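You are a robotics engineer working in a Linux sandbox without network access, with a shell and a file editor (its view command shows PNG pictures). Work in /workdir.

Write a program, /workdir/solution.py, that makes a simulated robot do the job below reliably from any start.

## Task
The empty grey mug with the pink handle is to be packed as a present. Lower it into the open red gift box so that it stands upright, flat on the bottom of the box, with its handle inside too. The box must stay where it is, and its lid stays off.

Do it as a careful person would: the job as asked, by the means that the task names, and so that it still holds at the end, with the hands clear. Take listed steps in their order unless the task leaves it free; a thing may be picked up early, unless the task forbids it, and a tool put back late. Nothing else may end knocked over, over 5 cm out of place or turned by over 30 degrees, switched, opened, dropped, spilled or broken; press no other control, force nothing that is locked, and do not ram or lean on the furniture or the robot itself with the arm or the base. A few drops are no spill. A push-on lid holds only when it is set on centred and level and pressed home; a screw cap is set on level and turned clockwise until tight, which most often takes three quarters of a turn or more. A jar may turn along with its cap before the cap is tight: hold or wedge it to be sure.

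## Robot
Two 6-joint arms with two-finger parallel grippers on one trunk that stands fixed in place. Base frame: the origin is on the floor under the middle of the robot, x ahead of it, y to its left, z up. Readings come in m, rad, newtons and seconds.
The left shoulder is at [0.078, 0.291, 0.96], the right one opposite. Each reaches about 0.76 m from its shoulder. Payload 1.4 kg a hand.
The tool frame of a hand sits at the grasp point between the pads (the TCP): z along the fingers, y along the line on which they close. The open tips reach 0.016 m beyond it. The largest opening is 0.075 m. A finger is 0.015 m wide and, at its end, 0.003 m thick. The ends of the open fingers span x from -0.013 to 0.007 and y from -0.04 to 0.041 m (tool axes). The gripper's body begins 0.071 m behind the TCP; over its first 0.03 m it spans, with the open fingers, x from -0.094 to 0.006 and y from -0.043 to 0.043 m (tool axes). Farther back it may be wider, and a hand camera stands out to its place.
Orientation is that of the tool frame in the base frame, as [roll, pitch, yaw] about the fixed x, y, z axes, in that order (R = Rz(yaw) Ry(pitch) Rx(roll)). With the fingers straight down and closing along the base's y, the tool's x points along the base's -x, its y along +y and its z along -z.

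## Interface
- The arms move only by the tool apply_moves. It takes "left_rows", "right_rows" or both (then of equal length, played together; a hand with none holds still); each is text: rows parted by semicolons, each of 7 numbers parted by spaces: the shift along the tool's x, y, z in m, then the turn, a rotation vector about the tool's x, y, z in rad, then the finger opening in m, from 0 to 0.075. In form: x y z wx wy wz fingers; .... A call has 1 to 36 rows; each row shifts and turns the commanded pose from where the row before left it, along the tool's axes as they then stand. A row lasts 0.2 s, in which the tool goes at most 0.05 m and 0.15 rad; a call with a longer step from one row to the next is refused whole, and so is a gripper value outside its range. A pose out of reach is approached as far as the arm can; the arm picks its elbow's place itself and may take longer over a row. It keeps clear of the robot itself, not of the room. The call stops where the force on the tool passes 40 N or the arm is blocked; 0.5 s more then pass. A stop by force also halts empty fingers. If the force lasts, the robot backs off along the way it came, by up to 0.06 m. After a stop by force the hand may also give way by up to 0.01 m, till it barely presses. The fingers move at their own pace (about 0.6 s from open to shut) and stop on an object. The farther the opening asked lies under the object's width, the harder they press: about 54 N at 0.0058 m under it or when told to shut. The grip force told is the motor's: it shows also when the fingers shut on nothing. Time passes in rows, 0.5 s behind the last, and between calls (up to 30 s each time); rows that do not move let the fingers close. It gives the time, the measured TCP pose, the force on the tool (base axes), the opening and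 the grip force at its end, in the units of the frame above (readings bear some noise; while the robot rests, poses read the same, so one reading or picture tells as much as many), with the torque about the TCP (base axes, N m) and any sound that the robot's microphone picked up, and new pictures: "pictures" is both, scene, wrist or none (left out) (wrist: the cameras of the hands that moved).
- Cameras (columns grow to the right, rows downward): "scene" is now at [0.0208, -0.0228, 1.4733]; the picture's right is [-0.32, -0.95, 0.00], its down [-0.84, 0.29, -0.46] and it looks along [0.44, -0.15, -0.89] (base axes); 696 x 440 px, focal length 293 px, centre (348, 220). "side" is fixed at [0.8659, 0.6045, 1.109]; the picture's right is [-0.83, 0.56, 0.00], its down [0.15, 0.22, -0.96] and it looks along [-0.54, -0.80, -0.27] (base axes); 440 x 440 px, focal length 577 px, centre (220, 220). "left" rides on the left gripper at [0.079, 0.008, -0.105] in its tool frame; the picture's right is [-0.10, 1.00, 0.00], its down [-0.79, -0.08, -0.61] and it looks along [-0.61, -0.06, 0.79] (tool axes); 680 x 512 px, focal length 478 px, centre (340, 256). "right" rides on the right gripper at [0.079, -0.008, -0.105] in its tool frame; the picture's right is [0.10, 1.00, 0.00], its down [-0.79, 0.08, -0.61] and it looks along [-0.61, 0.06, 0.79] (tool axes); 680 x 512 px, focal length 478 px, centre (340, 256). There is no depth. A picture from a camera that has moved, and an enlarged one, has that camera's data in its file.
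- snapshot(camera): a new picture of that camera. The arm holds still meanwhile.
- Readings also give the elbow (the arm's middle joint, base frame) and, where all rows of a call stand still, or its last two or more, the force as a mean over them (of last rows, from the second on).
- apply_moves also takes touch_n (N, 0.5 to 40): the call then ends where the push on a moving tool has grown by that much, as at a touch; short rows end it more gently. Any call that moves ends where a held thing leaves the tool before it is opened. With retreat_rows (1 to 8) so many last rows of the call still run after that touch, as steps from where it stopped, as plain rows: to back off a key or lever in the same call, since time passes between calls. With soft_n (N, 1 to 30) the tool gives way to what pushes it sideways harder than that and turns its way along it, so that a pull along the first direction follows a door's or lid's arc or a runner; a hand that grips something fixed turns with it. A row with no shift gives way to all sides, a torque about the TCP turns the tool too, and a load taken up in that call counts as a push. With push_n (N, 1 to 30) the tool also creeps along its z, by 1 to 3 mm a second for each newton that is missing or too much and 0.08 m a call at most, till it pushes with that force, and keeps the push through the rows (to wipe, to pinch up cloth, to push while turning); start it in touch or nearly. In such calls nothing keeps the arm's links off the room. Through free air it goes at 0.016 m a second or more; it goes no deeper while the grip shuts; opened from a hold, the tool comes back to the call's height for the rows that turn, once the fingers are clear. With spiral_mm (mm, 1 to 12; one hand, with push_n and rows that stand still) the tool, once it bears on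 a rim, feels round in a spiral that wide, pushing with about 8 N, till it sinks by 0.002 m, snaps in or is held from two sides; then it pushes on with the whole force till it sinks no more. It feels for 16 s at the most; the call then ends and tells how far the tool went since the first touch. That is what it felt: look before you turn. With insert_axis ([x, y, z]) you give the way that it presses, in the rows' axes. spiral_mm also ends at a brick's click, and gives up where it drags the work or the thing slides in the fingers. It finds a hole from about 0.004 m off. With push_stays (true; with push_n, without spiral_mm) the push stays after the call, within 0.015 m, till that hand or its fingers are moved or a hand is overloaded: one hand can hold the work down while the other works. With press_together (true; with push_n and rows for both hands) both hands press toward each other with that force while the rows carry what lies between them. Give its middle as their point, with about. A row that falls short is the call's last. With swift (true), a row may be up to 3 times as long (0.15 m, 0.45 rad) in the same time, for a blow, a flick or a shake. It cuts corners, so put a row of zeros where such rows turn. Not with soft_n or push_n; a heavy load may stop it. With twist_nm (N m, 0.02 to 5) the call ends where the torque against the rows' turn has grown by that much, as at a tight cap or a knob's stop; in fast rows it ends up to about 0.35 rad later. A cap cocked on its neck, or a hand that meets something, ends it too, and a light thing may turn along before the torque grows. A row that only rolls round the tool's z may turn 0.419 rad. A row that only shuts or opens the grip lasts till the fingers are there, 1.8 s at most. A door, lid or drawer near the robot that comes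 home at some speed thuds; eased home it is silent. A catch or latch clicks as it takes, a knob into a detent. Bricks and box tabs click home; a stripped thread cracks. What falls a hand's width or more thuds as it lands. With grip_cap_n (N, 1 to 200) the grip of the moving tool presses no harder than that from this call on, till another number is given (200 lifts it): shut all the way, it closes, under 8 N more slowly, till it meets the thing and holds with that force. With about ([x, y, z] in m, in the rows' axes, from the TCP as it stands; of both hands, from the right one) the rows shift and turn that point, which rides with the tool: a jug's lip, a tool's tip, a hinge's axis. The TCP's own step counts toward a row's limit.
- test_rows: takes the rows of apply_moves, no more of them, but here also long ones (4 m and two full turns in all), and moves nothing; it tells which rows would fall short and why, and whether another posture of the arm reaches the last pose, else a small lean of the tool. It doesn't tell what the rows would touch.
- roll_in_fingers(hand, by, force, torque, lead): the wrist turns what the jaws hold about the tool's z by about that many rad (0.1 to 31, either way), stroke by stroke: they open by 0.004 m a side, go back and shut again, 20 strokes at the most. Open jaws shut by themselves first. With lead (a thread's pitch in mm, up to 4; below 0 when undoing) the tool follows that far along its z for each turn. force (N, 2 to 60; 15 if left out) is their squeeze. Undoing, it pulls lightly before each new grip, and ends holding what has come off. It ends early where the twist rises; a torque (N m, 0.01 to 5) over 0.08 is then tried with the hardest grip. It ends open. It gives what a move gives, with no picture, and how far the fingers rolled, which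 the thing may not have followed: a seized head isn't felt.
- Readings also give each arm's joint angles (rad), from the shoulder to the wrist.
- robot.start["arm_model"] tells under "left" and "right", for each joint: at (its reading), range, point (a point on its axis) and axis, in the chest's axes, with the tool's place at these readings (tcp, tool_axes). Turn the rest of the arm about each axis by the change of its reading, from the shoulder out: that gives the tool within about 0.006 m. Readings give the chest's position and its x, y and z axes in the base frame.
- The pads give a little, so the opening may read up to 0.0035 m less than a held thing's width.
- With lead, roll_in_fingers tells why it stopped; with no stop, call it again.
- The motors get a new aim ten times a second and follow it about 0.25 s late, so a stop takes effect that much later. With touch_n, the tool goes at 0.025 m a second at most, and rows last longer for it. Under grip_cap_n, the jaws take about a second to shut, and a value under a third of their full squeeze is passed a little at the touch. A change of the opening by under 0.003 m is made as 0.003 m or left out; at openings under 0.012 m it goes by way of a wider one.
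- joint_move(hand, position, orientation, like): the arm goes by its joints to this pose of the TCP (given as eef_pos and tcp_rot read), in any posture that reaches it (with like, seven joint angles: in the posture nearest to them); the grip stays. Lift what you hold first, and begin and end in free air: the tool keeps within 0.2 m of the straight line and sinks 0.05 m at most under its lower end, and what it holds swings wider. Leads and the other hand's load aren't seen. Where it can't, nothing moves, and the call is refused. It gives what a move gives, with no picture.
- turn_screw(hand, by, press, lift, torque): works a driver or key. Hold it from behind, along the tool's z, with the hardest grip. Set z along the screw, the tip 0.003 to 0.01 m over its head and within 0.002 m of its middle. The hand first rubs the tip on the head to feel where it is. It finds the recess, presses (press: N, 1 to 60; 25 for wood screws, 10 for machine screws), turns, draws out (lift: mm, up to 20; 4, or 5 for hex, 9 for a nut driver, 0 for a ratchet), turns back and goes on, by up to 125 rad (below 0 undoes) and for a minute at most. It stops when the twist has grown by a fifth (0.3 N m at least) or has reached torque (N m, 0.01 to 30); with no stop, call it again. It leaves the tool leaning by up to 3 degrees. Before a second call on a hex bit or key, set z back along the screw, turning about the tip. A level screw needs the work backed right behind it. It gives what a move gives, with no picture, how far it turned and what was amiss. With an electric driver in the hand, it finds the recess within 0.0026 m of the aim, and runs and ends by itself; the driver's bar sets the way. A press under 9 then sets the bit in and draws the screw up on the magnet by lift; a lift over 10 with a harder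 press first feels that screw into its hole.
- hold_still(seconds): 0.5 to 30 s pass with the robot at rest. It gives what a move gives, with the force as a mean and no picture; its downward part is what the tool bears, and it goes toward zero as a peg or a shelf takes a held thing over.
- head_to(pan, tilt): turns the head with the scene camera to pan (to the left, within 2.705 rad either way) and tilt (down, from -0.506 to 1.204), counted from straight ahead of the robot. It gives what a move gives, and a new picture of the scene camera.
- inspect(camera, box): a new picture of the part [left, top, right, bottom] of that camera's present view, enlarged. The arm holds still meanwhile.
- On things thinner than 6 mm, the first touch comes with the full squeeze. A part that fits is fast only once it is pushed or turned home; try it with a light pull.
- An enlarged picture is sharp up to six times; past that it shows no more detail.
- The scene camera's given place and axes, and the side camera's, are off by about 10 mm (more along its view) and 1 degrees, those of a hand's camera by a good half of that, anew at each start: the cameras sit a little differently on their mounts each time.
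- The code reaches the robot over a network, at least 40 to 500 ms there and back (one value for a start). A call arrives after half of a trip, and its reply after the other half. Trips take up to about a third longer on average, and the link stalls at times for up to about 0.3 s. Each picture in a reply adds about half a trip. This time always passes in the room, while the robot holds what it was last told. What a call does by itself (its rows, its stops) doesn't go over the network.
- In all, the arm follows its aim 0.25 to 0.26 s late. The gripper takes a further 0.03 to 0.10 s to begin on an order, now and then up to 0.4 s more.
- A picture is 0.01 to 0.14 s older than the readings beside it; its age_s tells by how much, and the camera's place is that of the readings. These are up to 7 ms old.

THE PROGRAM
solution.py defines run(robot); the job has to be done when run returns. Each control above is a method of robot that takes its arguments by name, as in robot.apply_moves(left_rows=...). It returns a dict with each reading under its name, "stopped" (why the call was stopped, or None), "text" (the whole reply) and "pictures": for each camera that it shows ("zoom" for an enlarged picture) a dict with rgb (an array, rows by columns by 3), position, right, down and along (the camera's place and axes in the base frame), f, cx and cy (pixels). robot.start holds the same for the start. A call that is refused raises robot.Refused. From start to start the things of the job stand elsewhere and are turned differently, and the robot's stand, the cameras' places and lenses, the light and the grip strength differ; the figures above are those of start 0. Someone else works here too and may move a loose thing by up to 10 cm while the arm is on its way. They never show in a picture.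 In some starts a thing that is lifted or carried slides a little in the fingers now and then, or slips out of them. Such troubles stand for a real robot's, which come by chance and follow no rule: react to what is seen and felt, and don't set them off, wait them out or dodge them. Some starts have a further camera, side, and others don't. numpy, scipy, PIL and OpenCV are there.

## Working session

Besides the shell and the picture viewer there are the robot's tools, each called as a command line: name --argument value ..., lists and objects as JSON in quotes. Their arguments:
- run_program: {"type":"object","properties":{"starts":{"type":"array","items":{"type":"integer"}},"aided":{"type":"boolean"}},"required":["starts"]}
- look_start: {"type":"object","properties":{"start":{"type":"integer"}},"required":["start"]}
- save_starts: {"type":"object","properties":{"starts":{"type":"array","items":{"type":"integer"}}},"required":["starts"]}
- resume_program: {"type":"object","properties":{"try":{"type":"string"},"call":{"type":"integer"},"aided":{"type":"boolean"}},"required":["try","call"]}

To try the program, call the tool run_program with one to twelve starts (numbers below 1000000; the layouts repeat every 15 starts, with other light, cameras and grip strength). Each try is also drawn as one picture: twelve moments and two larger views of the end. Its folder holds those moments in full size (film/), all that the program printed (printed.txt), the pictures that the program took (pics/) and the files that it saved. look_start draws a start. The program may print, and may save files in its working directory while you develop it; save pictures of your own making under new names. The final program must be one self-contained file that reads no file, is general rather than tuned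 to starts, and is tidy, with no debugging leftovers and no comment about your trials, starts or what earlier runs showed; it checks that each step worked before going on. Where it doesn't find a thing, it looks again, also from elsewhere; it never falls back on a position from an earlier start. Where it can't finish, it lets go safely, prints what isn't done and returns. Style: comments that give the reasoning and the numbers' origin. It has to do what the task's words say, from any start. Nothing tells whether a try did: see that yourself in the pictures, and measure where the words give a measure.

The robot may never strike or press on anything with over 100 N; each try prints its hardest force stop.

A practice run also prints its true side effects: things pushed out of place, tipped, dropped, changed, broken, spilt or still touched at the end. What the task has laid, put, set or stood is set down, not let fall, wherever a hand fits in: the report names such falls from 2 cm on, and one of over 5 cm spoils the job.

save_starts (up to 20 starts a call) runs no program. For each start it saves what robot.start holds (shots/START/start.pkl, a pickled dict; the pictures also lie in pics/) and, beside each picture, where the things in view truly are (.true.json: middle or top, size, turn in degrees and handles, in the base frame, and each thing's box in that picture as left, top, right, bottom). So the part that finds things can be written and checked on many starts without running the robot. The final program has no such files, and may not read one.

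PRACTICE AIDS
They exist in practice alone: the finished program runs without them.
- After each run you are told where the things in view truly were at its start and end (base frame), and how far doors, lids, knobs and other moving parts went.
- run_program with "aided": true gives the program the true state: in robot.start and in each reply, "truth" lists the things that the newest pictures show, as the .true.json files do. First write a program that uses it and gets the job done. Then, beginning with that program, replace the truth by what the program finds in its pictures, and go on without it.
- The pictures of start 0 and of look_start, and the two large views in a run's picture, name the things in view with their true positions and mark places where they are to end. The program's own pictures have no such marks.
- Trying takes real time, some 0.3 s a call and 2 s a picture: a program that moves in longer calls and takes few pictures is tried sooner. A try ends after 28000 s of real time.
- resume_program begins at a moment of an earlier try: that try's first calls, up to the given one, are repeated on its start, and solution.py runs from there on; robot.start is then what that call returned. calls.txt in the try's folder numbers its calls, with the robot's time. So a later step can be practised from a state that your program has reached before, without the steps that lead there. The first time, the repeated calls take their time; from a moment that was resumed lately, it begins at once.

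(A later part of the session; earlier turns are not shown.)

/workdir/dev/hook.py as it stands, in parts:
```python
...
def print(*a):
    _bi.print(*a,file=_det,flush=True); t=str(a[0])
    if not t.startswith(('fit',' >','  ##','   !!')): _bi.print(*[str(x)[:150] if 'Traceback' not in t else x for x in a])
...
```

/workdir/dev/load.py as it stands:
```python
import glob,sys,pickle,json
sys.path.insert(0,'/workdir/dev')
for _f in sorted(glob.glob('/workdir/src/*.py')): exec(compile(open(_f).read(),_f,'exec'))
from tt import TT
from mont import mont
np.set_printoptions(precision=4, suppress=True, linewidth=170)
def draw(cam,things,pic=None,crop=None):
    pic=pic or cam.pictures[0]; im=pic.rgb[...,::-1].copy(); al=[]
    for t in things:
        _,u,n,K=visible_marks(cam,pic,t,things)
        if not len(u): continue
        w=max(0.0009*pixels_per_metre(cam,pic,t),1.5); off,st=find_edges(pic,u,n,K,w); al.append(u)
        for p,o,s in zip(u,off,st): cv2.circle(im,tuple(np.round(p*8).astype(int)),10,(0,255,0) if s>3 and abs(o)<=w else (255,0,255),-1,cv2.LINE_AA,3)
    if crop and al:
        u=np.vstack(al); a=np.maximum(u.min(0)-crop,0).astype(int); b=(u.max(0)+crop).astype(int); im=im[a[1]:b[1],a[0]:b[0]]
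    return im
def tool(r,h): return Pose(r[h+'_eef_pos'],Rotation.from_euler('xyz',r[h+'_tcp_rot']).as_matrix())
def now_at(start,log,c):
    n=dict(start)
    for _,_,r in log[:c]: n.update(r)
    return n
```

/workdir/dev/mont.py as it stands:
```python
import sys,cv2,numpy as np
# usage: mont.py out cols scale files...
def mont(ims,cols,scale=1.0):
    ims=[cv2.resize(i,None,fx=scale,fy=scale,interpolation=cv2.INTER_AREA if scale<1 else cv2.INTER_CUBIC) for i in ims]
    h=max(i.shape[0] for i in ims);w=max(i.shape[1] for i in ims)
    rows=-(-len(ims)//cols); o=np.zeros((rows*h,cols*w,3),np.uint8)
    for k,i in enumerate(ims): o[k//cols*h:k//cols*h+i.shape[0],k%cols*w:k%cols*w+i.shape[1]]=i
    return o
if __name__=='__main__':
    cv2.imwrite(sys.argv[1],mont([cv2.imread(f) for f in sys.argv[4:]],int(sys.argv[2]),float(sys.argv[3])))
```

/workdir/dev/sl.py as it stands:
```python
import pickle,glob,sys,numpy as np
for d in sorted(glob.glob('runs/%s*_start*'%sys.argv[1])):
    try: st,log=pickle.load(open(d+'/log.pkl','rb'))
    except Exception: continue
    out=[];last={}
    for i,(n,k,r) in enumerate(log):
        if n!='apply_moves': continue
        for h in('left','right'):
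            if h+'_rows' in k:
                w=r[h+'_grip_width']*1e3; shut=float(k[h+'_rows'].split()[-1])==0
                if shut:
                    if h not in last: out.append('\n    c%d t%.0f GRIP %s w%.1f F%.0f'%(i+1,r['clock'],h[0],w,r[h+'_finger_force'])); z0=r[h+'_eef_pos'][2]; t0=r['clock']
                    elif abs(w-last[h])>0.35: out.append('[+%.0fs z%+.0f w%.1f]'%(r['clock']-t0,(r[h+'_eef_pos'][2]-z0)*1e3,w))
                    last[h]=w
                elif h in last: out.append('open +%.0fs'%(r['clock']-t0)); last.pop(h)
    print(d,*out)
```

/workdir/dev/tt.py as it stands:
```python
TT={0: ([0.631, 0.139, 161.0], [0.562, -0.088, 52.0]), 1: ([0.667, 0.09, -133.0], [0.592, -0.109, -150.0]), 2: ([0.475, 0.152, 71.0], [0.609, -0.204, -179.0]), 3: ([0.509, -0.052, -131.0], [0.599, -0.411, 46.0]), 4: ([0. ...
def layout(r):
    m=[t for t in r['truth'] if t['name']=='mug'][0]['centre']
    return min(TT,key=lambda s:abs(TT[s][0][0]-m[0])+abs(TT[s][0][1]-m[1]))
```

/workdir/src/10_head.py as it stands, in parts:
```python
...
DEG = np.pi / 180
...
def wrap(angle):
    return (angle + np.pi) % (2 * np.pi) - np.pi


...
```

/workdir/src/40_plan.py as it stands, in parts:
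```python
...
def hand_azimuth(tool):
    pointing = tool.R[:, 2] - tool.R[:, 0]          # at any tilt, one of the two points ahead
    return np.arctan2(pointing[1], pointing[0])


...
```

View /tmp/a.png

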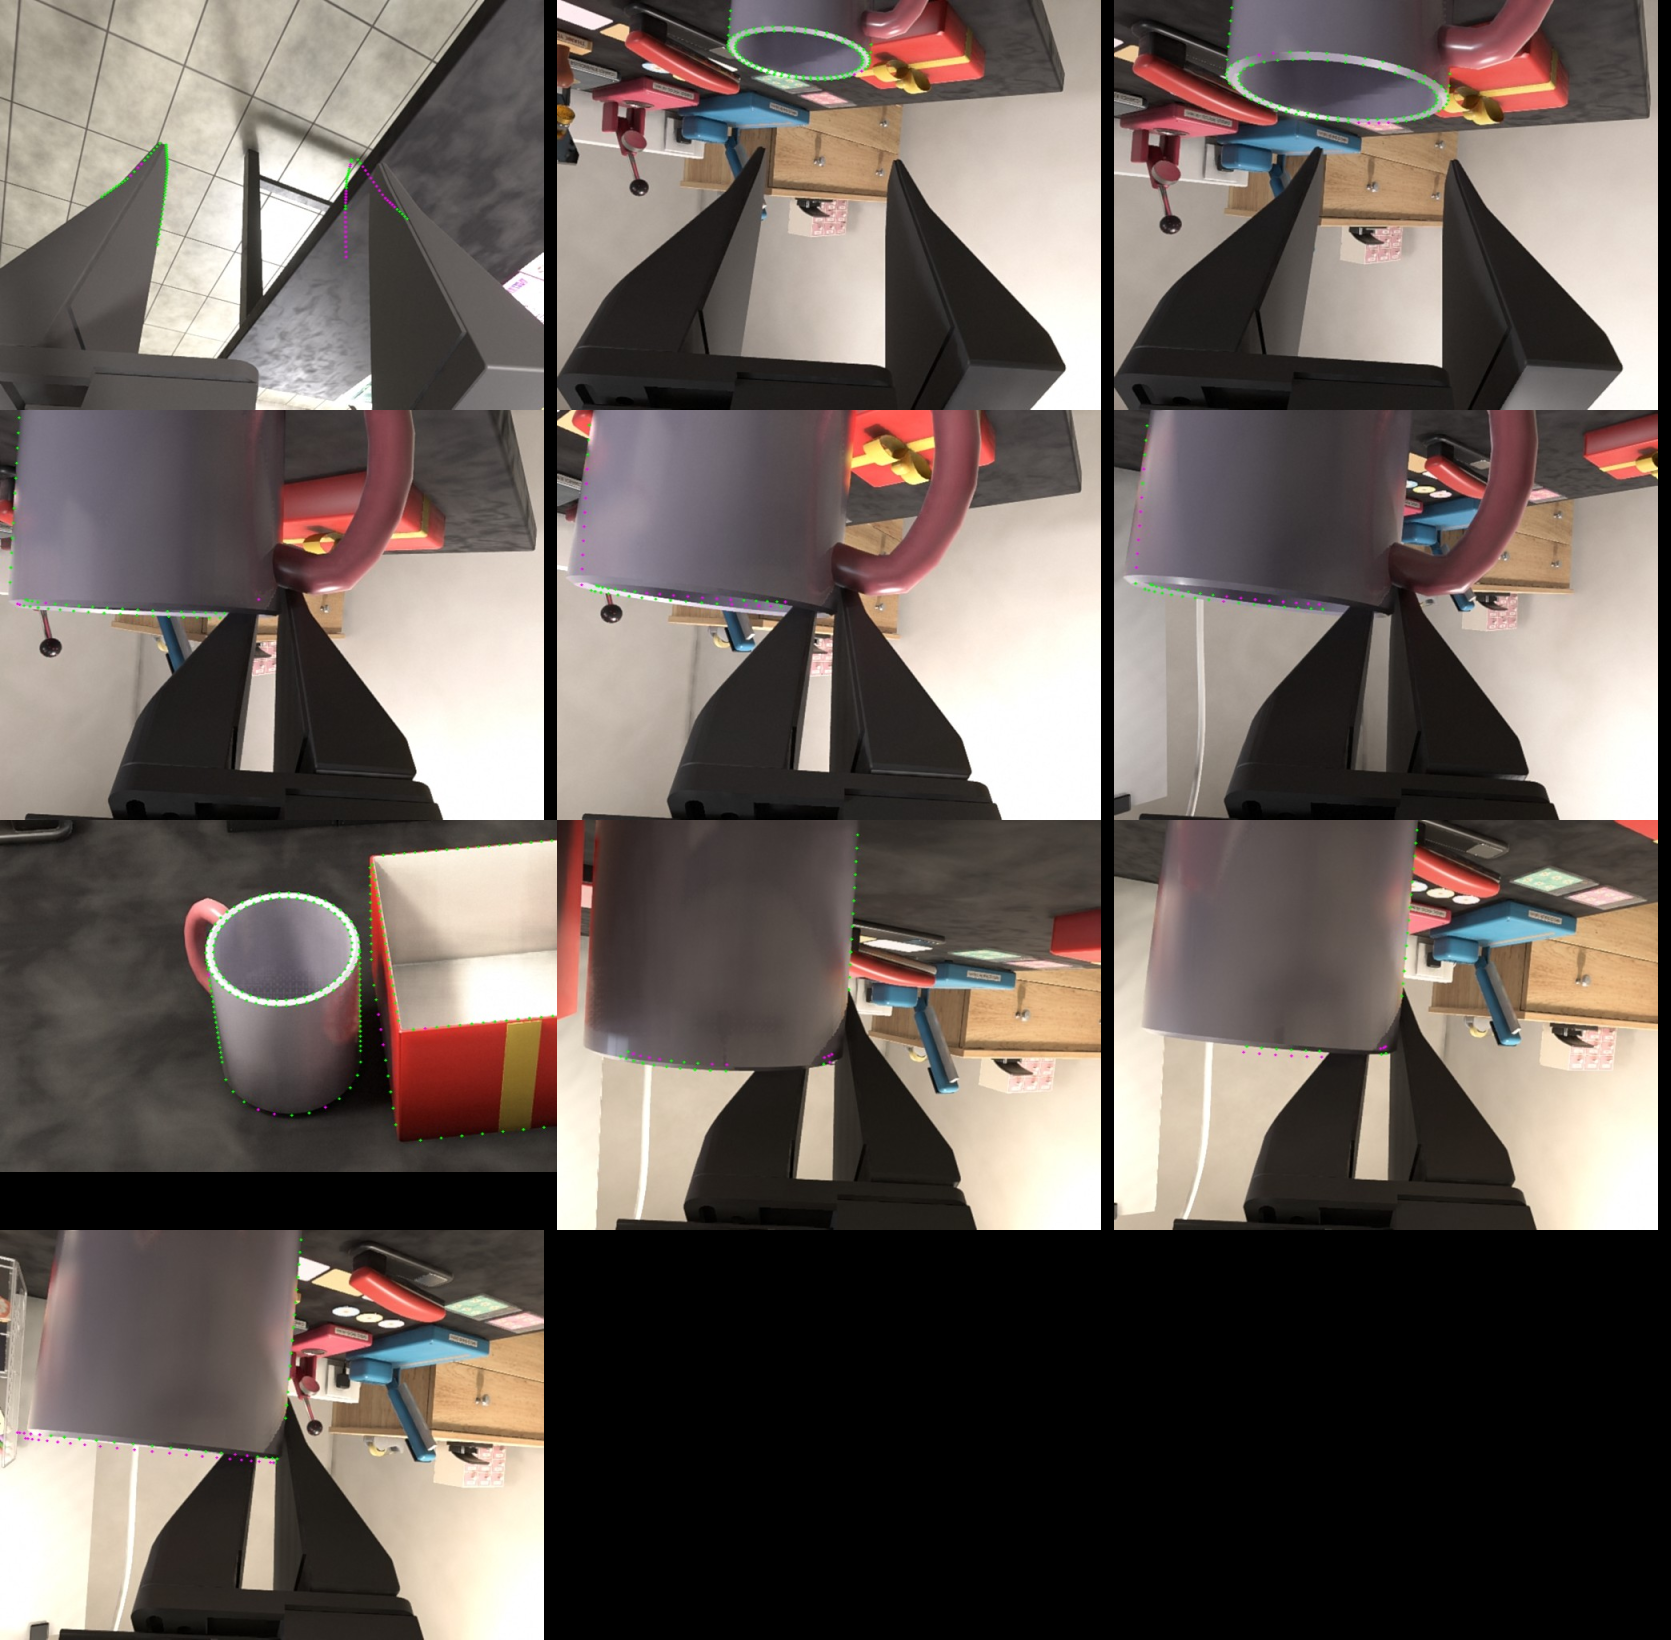

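```bash
cd /workdir && python3 dev/sl.py 010; grep -h -E '^ > (plan|staging)|^ > take' runs/010_start{1,4,5,9,10,11,13,14}/detail.txt | cut -c1-200 | sed -E 's/inbox[^]]*\]//; s/box \[.*//' 
```

```text
runs/010_start1 
    c19 t26 GRIP l w8.9 F57 open +22s 
    c59 t74 GRIP r w10.5 F57 open +5s 
    c81 t102 GRIP r w9.2 F57 [+2s z+4 w7.8] [+19s z+127 w6.5] [+42s z+18 w5.4] open +51s 
    c144 t182 GRIP l w9.7 F57 [+5s z+118 w7.0] [+44s z+141 w6.2] open +67s 
    c232 t278 GRIP l w9.7 F56 [+2s z+11 w9.2] [+26s z+95 w8.6] open +68s 
    c319 t374 GRIP l w9.2 F57 [+5s z+152 w0.0] open +6s 
    c360 t447 GRIP r w13.2 F57 [+2s z+8 w7.8] [+4s z+113 w0.0] open +5s 
    c379 t476 GRIP l w9.5 F57 [+2s z+5 w8.6] [+4s z+115 w0.0] open +5s
runs/010_start10 
    c17 t28 GRIP l w9.6 F60 [+3s z+6 w9.2] open +23s 
    c56 t82 GRIP r w9.6 F60 [+3s z+7 w8.9] open +46s
runs/010_start11 
    c16 t23 GRIP l w8.4 F52 [+5s z+112 w0.0] open +6s 
    c36 t53 GRIP l w9.3 F52 [+2s z+8 w7.4] open +52s
runs/010_start13 
    c17 t27 GRIP r w10.3 F54 open +54s
runs/010_start14 
    c31 t59 GRIP r w9.9 F52 [+4s z+5 w7.6] [+50s z+21 w7.2] open +61s
runs/010_start4 
    c20 t31 GRIP l w8.4 F51 open +23s 
    c61 t82 GRIP r w8.7 F51 open +57s
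runs/010_start5 
    c28 t39 GRIP r w9.0 F51 [+5s z+117 w7.8] [+57s z+8 w6.7] open +62s 
    c110 t132 GRIP l w10.1 F51 [+3s z+6 w8.4] open +23s 
    c151 t182 GRIP r w10.7 F51 [+3s z+7 w8.4] [+4s z+121 w0.0] open +5s 
    c170 t210 GRIP r w10.1 F52 [+3s z+8 w7.8] open +49s
runs/010_start7 
    c19 t26 GRIP r w7.2 F51 [+3s z+4 w6.5] open +56s 
    c82 t110 GRIP r w7.7 F51 [+3s z+4 w7.0] open +52s 
    c141 t189 GRIP r w7.8 F51 [+3s z+5 w7.0] open +55s 
    c201 t271 GRIP r w7.2 F51 [+3s z+3 w6.8] open +53s 
    c260 t351 GRIP r w7.9 F51 [+3s z+4 w7.3] open +53s 
    c320 t432 GRIP r w7.2 F51 open +5s 
    c345 t466 GRIP r w7.6 F51 [+2s z+3 w7.2] open +54s 
    c406 t550 GRIP r w6.5 F51 open +53s 
    c465 t633 GRIP r w6.7 F51 open +54s
runs/010_start9 
    c20 t28 GRIP r w9.0 F60 open +47s
 > plan cost 16.0 left side 1 tilt 56 swing -16 handle -79 play 8.9
 > staging cost 9.2 left tilt 44 to [575.5, 73.7, 750.5] -147
 > take c20 t26 mug [650.0, 104.0, 750.0]  yaw -144 lean 0.0 w 8.9 Fz 1.3 spare 22 TRUE mug [664.0, 92.0] y-136 tilt 1 foot 0 
 > plan cost 6.8 right side 1 tilt 52 swing 16 handle 159 play 12.3
 > plan cost 13.1 right side 1 tilt 56 swing 8 handle 164 play 13.0
 > take c82 t102 mug [573.0, 62.0, 751.0]  yaw 177 lean 1.2 w 9.2 Fz 2.8 spare 46 TRUE mug [580.0, 58.0] y-174 tilt 2 foot -1 
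 > plan cost 14.1 left side -1 tilt 60 swing 8 handle -138 play 11.0
 > staging cost 10.9 left tilt 40 to [561.5, 34.1, 750.5] -178
 > take c146 t182 mug [607.0, 94.0, 751.0]  yaw 179 lean 0.0 w 9.7 Fz 3.2 spare 100 TRUE mug [617.0, 90.0] y-168 tilt 1 foot 0 
 > plan cost 18.3 left side -1 tilt 64 swing -4 handle -133 play 12.0
 > staging cost 9.3 left tilt 40 to [573.1, 80.6, 750.6] -140
 > take c234 t278 mug [603.0, 111.0, 751.0]  yaw 173 lean 0.0 w 9.7 Fz 1.3 spare 126 TRUE mug [612.0, 110.0] y-174 tilt 1 foot 0 
 > plan cost 15.5 left side -1 tilt 60 swing -8 handle -135 play 11.2
 > staging cost 10.3 left tilt 36 to [573.8, 80.0, 750.7] -146
 > take c320 t374 mug [605.0, 123.0, 750.0]  yaw 169 lean 1.2 w 9.2 Fz 3.6 spare 128 TRUE mug [612.0, 125.0] y-176 tilt 2 foot -1 
 > plan cost 16.8 right side 1 tilt 64 swing 0 handle 139 play 11.9
 > staging cost 11.5 left tilt 48 to [573.5, 77.1, 750.6] 164
 > plan cost 16.8 right side 1 tilt 64 swing 0 handle 139 play 11.9
 > staging cost 11.5 left tilt 48 to [573.5, 77.5, 750.6] 164
 > plan cost 16.8 right side 1 tilt 64 swing 0 handle 139 play 11.9
 > staging cost 11.5 left tilt 48 to [573.5, 77.5, 750.6] 164
 > take c361 t447 mug [618.0, 49.0, 751.0]  yaw 140 lean 0.3 w 13.2 Fz 1.7 spare 31 TRUE mug [631.0, 56.0] y149 tilt 0 foot 0 
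 > plan cost 18.9 left side -1 tilt 64 swing -0 handle -135 play 11.4
 > staging cost 16.0 left tilt 44 to [576.6, 80.7, 750.6] -138
 > take c380 t476 mug [623.0, 108.0, 748.0]  yaw 176 lean 1.9 w 9.5 Fz 2.8 spare 113 TRUE mug [629.0, 107.0] y-167 tilt 1 foot -1 
 > plan cost 17.5 right side -1 tilt 64 swing -8 handle -117 play 13.0
 > staging cost 7.3 left tilt 44 to [588.4, 20.5, 750.3] -86
 > take c21 t31 mug [633.0, 66.0, 750.0]  yaw -141 lean 0.0 w 8.4 Fz 0.8 spare 46 TRUE mug [637.0, 51.0] y-109 tilt 0 foot 0 
 > plan cost 12.5 right side 1 tilt 52 swing 12 handle -112 play 8.7
 > take c62 t82 mug [593.0, 32.0, 750.0]  yaw -117 lean 0.0 w 8.7 Fz 1.1 spare 64 TRUE mug [603.0, 15.0] y-88 tilt 0 foot 0 
 > plan cost 11.5 right side 1 tilt 56 swing 4 handle 13 play 11.7
 > plan cost 11.6 right side 1 tilt 56 swing -4 handle -161 play 10.3
 > take c29 t39 mug [621.0, 3.0, 752.0]  yaw -139 lean 1.7 w 9.0 Fz 3.0 spare 59 TRUE mug [655.0, -3.0] y21 tilt 1 foot 0 
 > plan cost 16.9 right side 1 tilt 60 swing -4 handle -165 play 10.3
 > staging cost 12.4 left tilt 48 to [577.3, 53.4, 750.9] -175
 > take c111 t132 mug [624.0, -7.0, 751.0]  yaw -144 lean 1.6 w 10.1 Fz 3.2 spare 22 TRUE mug [661.0, -4.0] y24 tilt 2 foot 0 
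 > plan cost 11.7 right side 1 tilt 56 swing 16 handle -40 play 9.8
 > take c152 t182 mug [572.0, 39.0, 751.0]  yaw 8 lean 0.1 w 10.7 Fz 1.6 spare 84 TRUE mug [612.0, 28.0] y-15 tilt 0 foot 0 
 > plan cost 7.9 right side -1 tilt 52 swing -4 handle -27 play 12.9
 > take c171 t210 mug [551.0, 74.0, 752.0]  yaw 4 lean 3.1 w 10.1 Fz 1.8 spare 70 TRUE mug [586.0, 64.0] y-11 tilt 1 foot 0 
 > plan cost 2.8 right side -1 tilt 44 swing -16 handle -125 play 12.4
 > take c21 t28 mug [553.0, 23.0, 751.0]  yaw -150 lean 1.4 w 9.0 Fz 0.5 spare 71 TRUE mug [556.0, 18.0] y-123 tilt 2 foot -1 
 > staging cost 22.6 left tilt 52 to [595.2, 43.4, 750.7] -82
 > take c18 t28 mug [671.0, 74.0, 751.0]  yaw -99 lean 0.7 w 9.6 Fz 2.5 spare 46 TRUE mug [678.0, 62.0] y-69 tilt 0 foot 0 
 > plan cost 19.2 right side -1 tilt 64 swing -0 handle -112 play 12.6
 > staging cost 19.3 left tilt 40 to [598.9, 43.1, 750.5] -80
 > take c57 t82 mug [601.0, 47.0, 750.0]  yaw -130 lean 3.1 w 9.6 Fz 3.3 spare 96 TRUE mug [595.0, 28.0] y-94 tilt 1 foot -1 
 > plan cost 6.1 left side -1 tilt 52 swing -12 handle -28 play 13.3
 > take c17 t23 mug [541.0, 127.0, 749.0]  yaw -128 lean 1.0 w 8.4 Fz 3.4 spare 176 TRUE mug [565.0, 118.0] y-78 tilt 0 foot 0 
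 > plan cost 7.9 left side -1 tilt 52 swing -20 handle -24 play 13.4
 > take c37 t53 mug [516.0, 109.0, 749.0]  yaw -135 lean 1.4 w 9.3 Fz 3.8 spare 194 TRUE mug [538.0, 98.0] y-84 tilt 1 foot 0 
 > plan cost 5.1 right side -1 tilt 52 swing -4 handle -44 play 13.2
 > take c18 t27 mug [579.0, 33.0, 750.0]  yaw -47 lean 1.8 w 10.3 Fz 2.7 spare 59 TRUE mug [612.0, 28.0] y-33 tilt 1 foot -1 
 > plan cost 19.0 right side -1 tilt 60 swing -20 handle -49 play 10.9
 > staging cost 7.3 right tilt 56 to [530.4, -58.9, 750.3] -34
 > plan cost 9.8 right side -1 tilt 56 swing -20 handle -49 play 12.6
 > take c32 t59 mug [626.0, -59.0, 748.0]  yaw -104 lean 1.2 w 9.9 Fz 2.0 spare 71 TRUE mug [648.0, -71.0] y-66 tilt 1 foot 0 
```

```bash
cd /workdir && cat > dev/g.py <<'EOF'
exec(open('dev/load.py').read())
for d in sorted(sum([glob.glob('runs/%s*_start*'%p) for p in sys.argv[1:]],[])):
    try: st,log=pickle.load(open(d+'/log.pkl','rb'))
    except Exception: continue
    def M(c):
        t=[t for t in log[c][2].get('truth',[]) if t['name']=='mug' and 'centre' in t]; return t[0] if t else None
    shut={'left':False,'right':False}
    for i,(n,k,r) in enumerate(log):
        if n!='apply_moves': continue
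        for h in('left','right'):
            if h+'_rows' not in k: continue
            s=float(k[h+'_rows'].split()[-1])==0
            if s and not shut[h]:
                mv=[j for j in range(i,min(i+9,len(log))) if log[j][0]=='apply_moves' and h+'_rows' in log[j][1]][:3]
                m0=M(i-1); T0=tool(now_at(st,log,i),h); tilt=np.arccos(-T0.R[2,2])/DEG
                if m0 is None: shut[h]=s; continue
                az=hand_azimuth(T0); o='%-12s c%-3d %s t%.0f h%4.0f'%(d[5:],i+1,h[0],tilt,wrap((m0['yaw']+20)*DEG-az)/DEG)
                for j in mv:
                    m=M(j); T=tool(log[j][2],h)
                    if m is None: o+=' | -'; continue
                    dy=wrap((m['yaw']-m0['yaw'])*DEG-(hand_azimuth(T)-az))/DEG
                    o+=' | w%4.1f dyaw%3.0f tilt%2d sink%3.0f'%(log[j][2][h+'_grip_width']*1e3,dy,m['tilt'],((T.p[2]-T0.p[2])-(m['centre'][2]-m0['centre'][2]))*1e3)
                print(o)
            shut[h]=s
EOF
python3 dev/g.py 007 008 009 010 | grep -v 010_start7
```

```text
007_start0   c18  l t58 h-136 | w 8.7 dyaw -3 tilt 1 sink  0 | w 8.5 dyaw -3 tilt 2 sink  3 | w 8.5 dyaw -3 tilt 2 sink  4
007_start2   c16  r t43 h  41 | w 7.7 dyaw  7 tilt 1 sink -0 | w 7.7 dyaw  7 tilt 2 sink  3 | w 0.0 dyaw 14 tilt 0 sink111
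008_start1   c36  l t56 h -75 | w 9.2 dyaw  5 tilt 5 sink -5 | w 8.9 dyaw  6 tilt 5 sink -2 | w 0.0 dyaw 10 tilt 0 sink111
008_start1   c56  l t60 h -85 | w 8.6 dyaw -4 tilt 2 sink  0 | w 8.1 dyaw -2 tilt 1 sink  2 | w 7.8 dyaw -2 tilt 2 sink  4
008_start2   c16  r t43 h  45 | w 8.0 dyaw  3 tilt 1 sink -1 | w 7.7 dyaw  3 tilt 2 sink  3 | w 7.7 dyaw  3 tilt 2 sink  1
008_start3   c16  r t40 h-153 | w 7.2 dyaw -4 tilt 1 sink -1 | w 7.2 dyaw -4 tilt 1 sink  1 | w 7.2 dyaw -4 tilt 1 sink  1
008_start3   c57  r t40 h-155 | w 7.2 dyaw -4 tilt 1 sink  0 | w 7.2 dyaw -4 tilt 1 sink  1 | w 7.0 dyaw -4 tilt 1 sink  1
008_start3   c96  r t40 h-163 | w 7.8 dyaw -2 tilt 0 sink -2 | w 7.8 dyaw -2 tilt 1 sink -1 | w 7.8 dyaw -2 tilt 2 sink  1
008_start3   c134 r t40 h-165 | w 8.1 dyaw -2 tilt 0 sink  0 | w 7.8 dyaw -2 tilt 1 sink  2 | w 7.8 dyaw -2 tilt 1 sink  3
008_start3   c172 r t40 h-163 | w 7.8 dyaw  0 tilt 0 sink -1 | w 7.8 dyaw -1 tilt 2 sink  1 | w 7.8 dyaw  0 tilt 2 sink  2
008_start3   c210 r t40 h-159 | w 7.2 dyaw -2 tilt 0 sink  0 | w 7.2 dyaw -3 tilt 2 sink  3 | w 7.2 dyaw -2 tilt 1 sink  3
008_start5   c17  r t58 h  10 | w10.7 dyaw  1 tilt 1 sink -1 | w 7.8 dyaw  9 tilt 5 sink  3 | w 0.0 dyaw  7 tilt 0 sink 99
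008_start5   c35  r t62 h  32 | w11.3 dyaw -3 tilt 1 sink -0 | w 8.4 dyaw -9 tilt 5 sink  3 | w 8.4 dyaw -9 tilt 5 sink  3
008_start6   c22  l t42 h -62 | w 6.7 dyaw  2 tilt 0 sink  0 | w 6.7 dyaw  2 tilt 1 sink  2 | w 6.7 dyaw  2 tilt 0 sink  3
008_start6   c63  r t65 h-114 | w 7.6 dyaw  7 tilt 6 sink -1 | w 6.7 dyaw  6 tilt 3 sink  6 | w 6.5 dyaw  7 tilt 4 sink  8
008_start6   c105 r t64 h-112 | w 5.9 dyaw  7 tilt 9 sink -3 | w 5.7 dyaw  7 tilt 5 sink  2 | w 5.7 dyaw  6 tilt 1 sink  5
008_start6   c149 r t64 h-110 | w 6.5 dyaw  6 tilt 8 sink -3 | w 6.2 dyaw  6 tilt 2 sink  4 | w 5.4 dyaw  4 tilt 6 sink  9
008_start6   c197 l t33 h -62 | w 5.9 dyaw  1 tilt 1 sink -3 | w 5.9 dyaw  1 tilt 2 sink -1 | w 5.9 dyaw  1 tilt 1 sink -0
009_start1   c50  l t53 h-104 | w 8.4 dyaw  7 tilt 2 sink  0 | w 8.4 dyaw  7 tilt 1 sink  3 | w 8.4 dyaw  7 tilt 1 sink  3
009_start1   c74  l t49 h-113 | w 9.2 dyaw  1 tilt 1 sink  1 | w 8.6 dyaw  1 tilt 2 sink  5 | w 8.6 dyaw  2 tilt 2 sink  5
009_start1   c111 r t50 h 174 | w 9.2 dyaw  2 tilt 0 sink -1 | w 9.2 dyaw  2 tilt 2 sink  1 | w 9.2 dyaw  2 tilt 1 sink -9
009_start1   c172 l t37 h-111 | w 7.0 dyaw  3 tilt 1 sink  1 | w 6.5 dyaw 17 tilt 2 sink 17 | w 5.7 dyaw 14 tilt 3 sink 18
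009_start10  c18  l t53 h -43 | w 8.5 dyaw  7 tilt 2 sink -2 | w 7.8 dyaw  9 tilt 2 sink  2 | w 7.8 dyaw  9 tilt 2 sink  3
009_start10  c56  l t49 h -29 | w 8.5 dyaw  4 tilt 1 sink  1 | w 8.1 dyaw  4 tilt 1 sink  3 | w 8.1 dyaw  4 tilt 2 sink  4
009_start3   c17  r t40 h-157 | w 7.0 dyaw -4 tilt 0 sink  0 | w 7.0 dyaw -4 tilt 1 sink  1 | w 7.0 dyaw -4 tilt 1 sink  2
009_start3   c110 r t40 h-154 | w 7.0 dyaw -4 tilt 1 sink -2 | w 7.0 dyaw -4 tilt 1 sink -2 | w 7.0 dyaw -4 tilt 1 sink -1
009_start3   c208 r t44 h-154 | w 8.4 dyaw -1 tilt 0 sink -1 | w 8.4 dyaw -1 tilt 1 sink  1 | w 8.4 dyaw -1 tilt 1 sink  0
009_start4   c19  l t45 h -80 | w 8.4 dyaw  5 tilt 1 sink -0 | w 8.1 dyaw  5 tilt 2 sink  3 | w 8.1 dyaw  5 tilt 2 sink  4
009_start6   c17  l t42 h -66 | w 6.5 dyaw  4 tilt 0 sink -1 | w 6.5 dyaw  4 tilt 1 sink  0 | w 6.5 dyaw  4 tilt 2 sink  2
009_start6   c43  r t53 h-147 | w 8.6 dyaw -4 tilt 1 sink  0 | w 8.6 dyaw -4 tilt 0 sink  3 | w 8.6 dyaw -4 tilt 0 sink  3
010_start1   c19  l t45 h-104 | w 8.9 dyaw -3 tilt 1 sink  0 | w 8.9 dyaw -3 tilt 2 sink  4 | w 8.9 dyaw -3 tilt 2 sink  4
010_start1   c59  r t49 h 165 | w10.5 dyaw -5 tilt 2 sink  0 | w10.5 dyaw -5 tilt 2 sink  0 | w10.5 dyaw -5 tilt 2 sink  0
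010_start1   c81  r t53 h 170 | w 9.2 dyaw -2 tilt 2 sink -0 | w 7.8 dyaw  1 tilt 3 sink  4 | w 7.6 dyaw  2 tilt 5 sink  6
010_start1   c144 l t61 h-141 | w 9.7 dyaw  2 tilt 1 sink  0 | w 9.5 dyaw  2 tilt 2 sink  4 | w 7.0 dyaw -6 tilt10 sink  8
010_start1   c232 l t65 h-141 | w 9.7 dyaw  2 tilt 1 sink  2 | w 9.2 dyaw  1 tilt 3 sink  6 | w 9.2 dyaw -0 tilt 3 sink  6
010_start1   c319 l t61 h-139 | w 9.2 dyaw  4 tilt 2 sink  0 | w 8.9 dyaw  4 tilt 2 sink  4 | w 0.0 dyaw-28 tilt 0 sink153
010_start1   c360 r t61 h 135 | w13.2 dyaw -2 tilt 0 sink  3 | w 7.8 dyaw  9 tilt 7 sink  8 | w 0.0 dyaw 35 tilt 0 sink116
010_start1   c379 l t65 h-140 | w 9.5 dyaw  7 tilt 1 sink  3 | w 8.6 dyaw  4 tilt 2 sink  7 | w 0.0 dyaw  9 tilt 0 sink118
010_start10  c17  l t53 h -38 | w 9.6 dyaw  1 tilt 0 sink -1 | w 9.2 dyaw  1 tilt 1 sink  1 | w 9.2 dyaw  1 tilt 1 sink  1
010_start10  c56  r t66 h-115 | w 9.6 dyaw  6 tilt 1 sink  0 | w 8.9 dyaw  4 tilt 3 sink  4 | w 8.9 dyaw  4 tilt 4 sink  4
010_start11  c16  l t55 h -28 | w 8.4 dyaw -0 tilt 0 sink  0 | w 8.2 dyaw -2 tilt 1 sink  3 | w 0.0 dyaw -7 tilt 0 sink113
010_start11  c36  l t55 h -24 | w 9.3 dyaw  1 tilt 1 sink  1 | w 7.4 dyaw -4 tilt 2 sink  3 | w 7.4 dyaw -4 tilt 3 sink  2
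010_start13  c17  r t53 h -43 | w10.3 dyaw  2 tilt 1 sink -1 | w10.3 dyaw  2 tilt 1 sink  1 | w10.2 dyaw  1 tilt 1 sink  2
010_start14  c31  r t55 h -50 | w 9.9 dyaw -0 tilt 1 sink  1 | w 7.6 dyaw -5 tilt 3 sink  4 | w 7.6 dyaw -6 tilt 3 sink  5
010_start4   c20  l t45 h -79 | w 8.4 dyaw  3 tilt 0 sink  0 | w 8.4 dyaw  3 tilt 2 sink  4 | w 8.4 dyaw  3 tilt 2 sink  4
010_start4   c61  r t54 h-111 | w 8.7 dyaw -0 tilt 0 sink  0 | w 8.4 dyaw -0 tilt 2 sink  3 | w 8.4 dyaw -0 tilt 2 sink  4
010_start5   c28  r t58 h  21 | w 9.0 dyaw -2 tilt 1 sink -0 | w 8.7 dyaw -1 tilt 2 sink  5 | w 7.8 dyaw  0 tilt 4 sink  4
010_start5   c110 l t48 h  61 | w10.1 dyaw  0 tilt 2 sink -2 | w 8.4 dyaw -2 tilt 3 sink -1 | w 8.4 dyaw -2 tilt 3 sink  0
010_start5   c151 r t58 h -38 | w10.7 dyaw -4 tilt 0 sink  1 | w 8.4 dyaw  1 tilt 4 sink  5 | w 0.0 dyaw -0 tilt 2 sink121
010_start5   c170 r t54 h -26 | w10.1 dyaw  3 tilt 1 sink -2 | w 7.8 dyaw -2 tilt 4 sink  2 | w 7.8 dyaw -2 tilt 4 sink  2
010_start9   c20  r t47 h-126 | w 9.0 dyaw  4 tilt 2 sink -0 | w 9.0 dyaw  4 tilt 1 sink  2 | w 9.0 dyaw  4 tilt 1 sink  3
```

```bash
cd /workdir && ls runs/010_start5/pics | head -24; cat runs/010_start5/pics/$(ls runs/010_start5/pics | grep json | sed -n 8p); head -20 runs/010_start5/calls.txt | cut -c1-150; cat dev/m1.py | head -40
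```

```text
000_left.json
000_left.png
000_right.json
000_right.png
000_scene.json
000_scene.png
000_side.json
000_side.png
002_left.json
002_left.png
005_right.json
005_right.png
006_scene.json
006_scene.png
007_zoom.json
007_zoom.png
008_zoom.json
008_zoom.png
011_zoom.json
011_zoom.png
012_right.json
012_right.png
014_right.json
014_right.png
{"position": [0.0405, -0.0087, 1.4909], "right": [-0.0996, -0.995, 0.0], "down": [-0.7596, 0.076, -0.646], "along": [0.6427, -0.0643, -0.7634], "f": 1564.3, "cx": 282.3, "cy": 257.1, "age_s": 0.029}1 3.0 s apply_moves
2 3.1 s snapshot
3 6.2 s apply_moves
4 6.3 s snapshot
5 7.6 s head_to
6 8.2 s inspect
7 8.6 s inspect
8 14.2 s apply_moves
9 14.2 s inspect
10 14.4 s snapshot
11 16.6 s apply_moves
12 16.6 s snapshot
13 17.8 s apply_moves
14 19.1 s apply_moves
15 23.7 s apply_moves
16 24.8 s head_to
17 25.3 s inspect
18 25.8 s inspect
19 30.8 s apply_moves
20 30.8 s inspect
exec(open('dev/load.py').read())
ims=[]
for run in sys.argv[1:]:
    start,log=pickle.load(open(run+'/log.pkl','rb')); fits=pickle.load(open(run+'/fits.pkl','rb'))
    f=[f for f in fits if f[0]=='survey'][0]; c=f[1]
    pic=Picture(log[c][2]['pictures']['zoom'])
    shade=np.log(cv2.GaussianBlur(pic.rgb.astype(np.float32),(0,0),1.5)+12)
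    slope=np.hypot(*np.gradient(shade,axis=(0,1))).max(2)
    im=np.zeros(slope.shape+(3,),np.uint8); im[slope>0.035]=(90,0,0); im[slope>0.05]=(255,100,0); im[slope>0.07]=(0,200,0); im[slope>0.1]=(0,255,255); im[slope>0.14]=(0,0,255)
    print(pic.rgb.shape,pic.f,np.median(slope)); ims.append(np.hstack([pic.rgb[...,::-1],im]))
cv2.imwrite('/tmp/a.png',np.vstack(ims))
```

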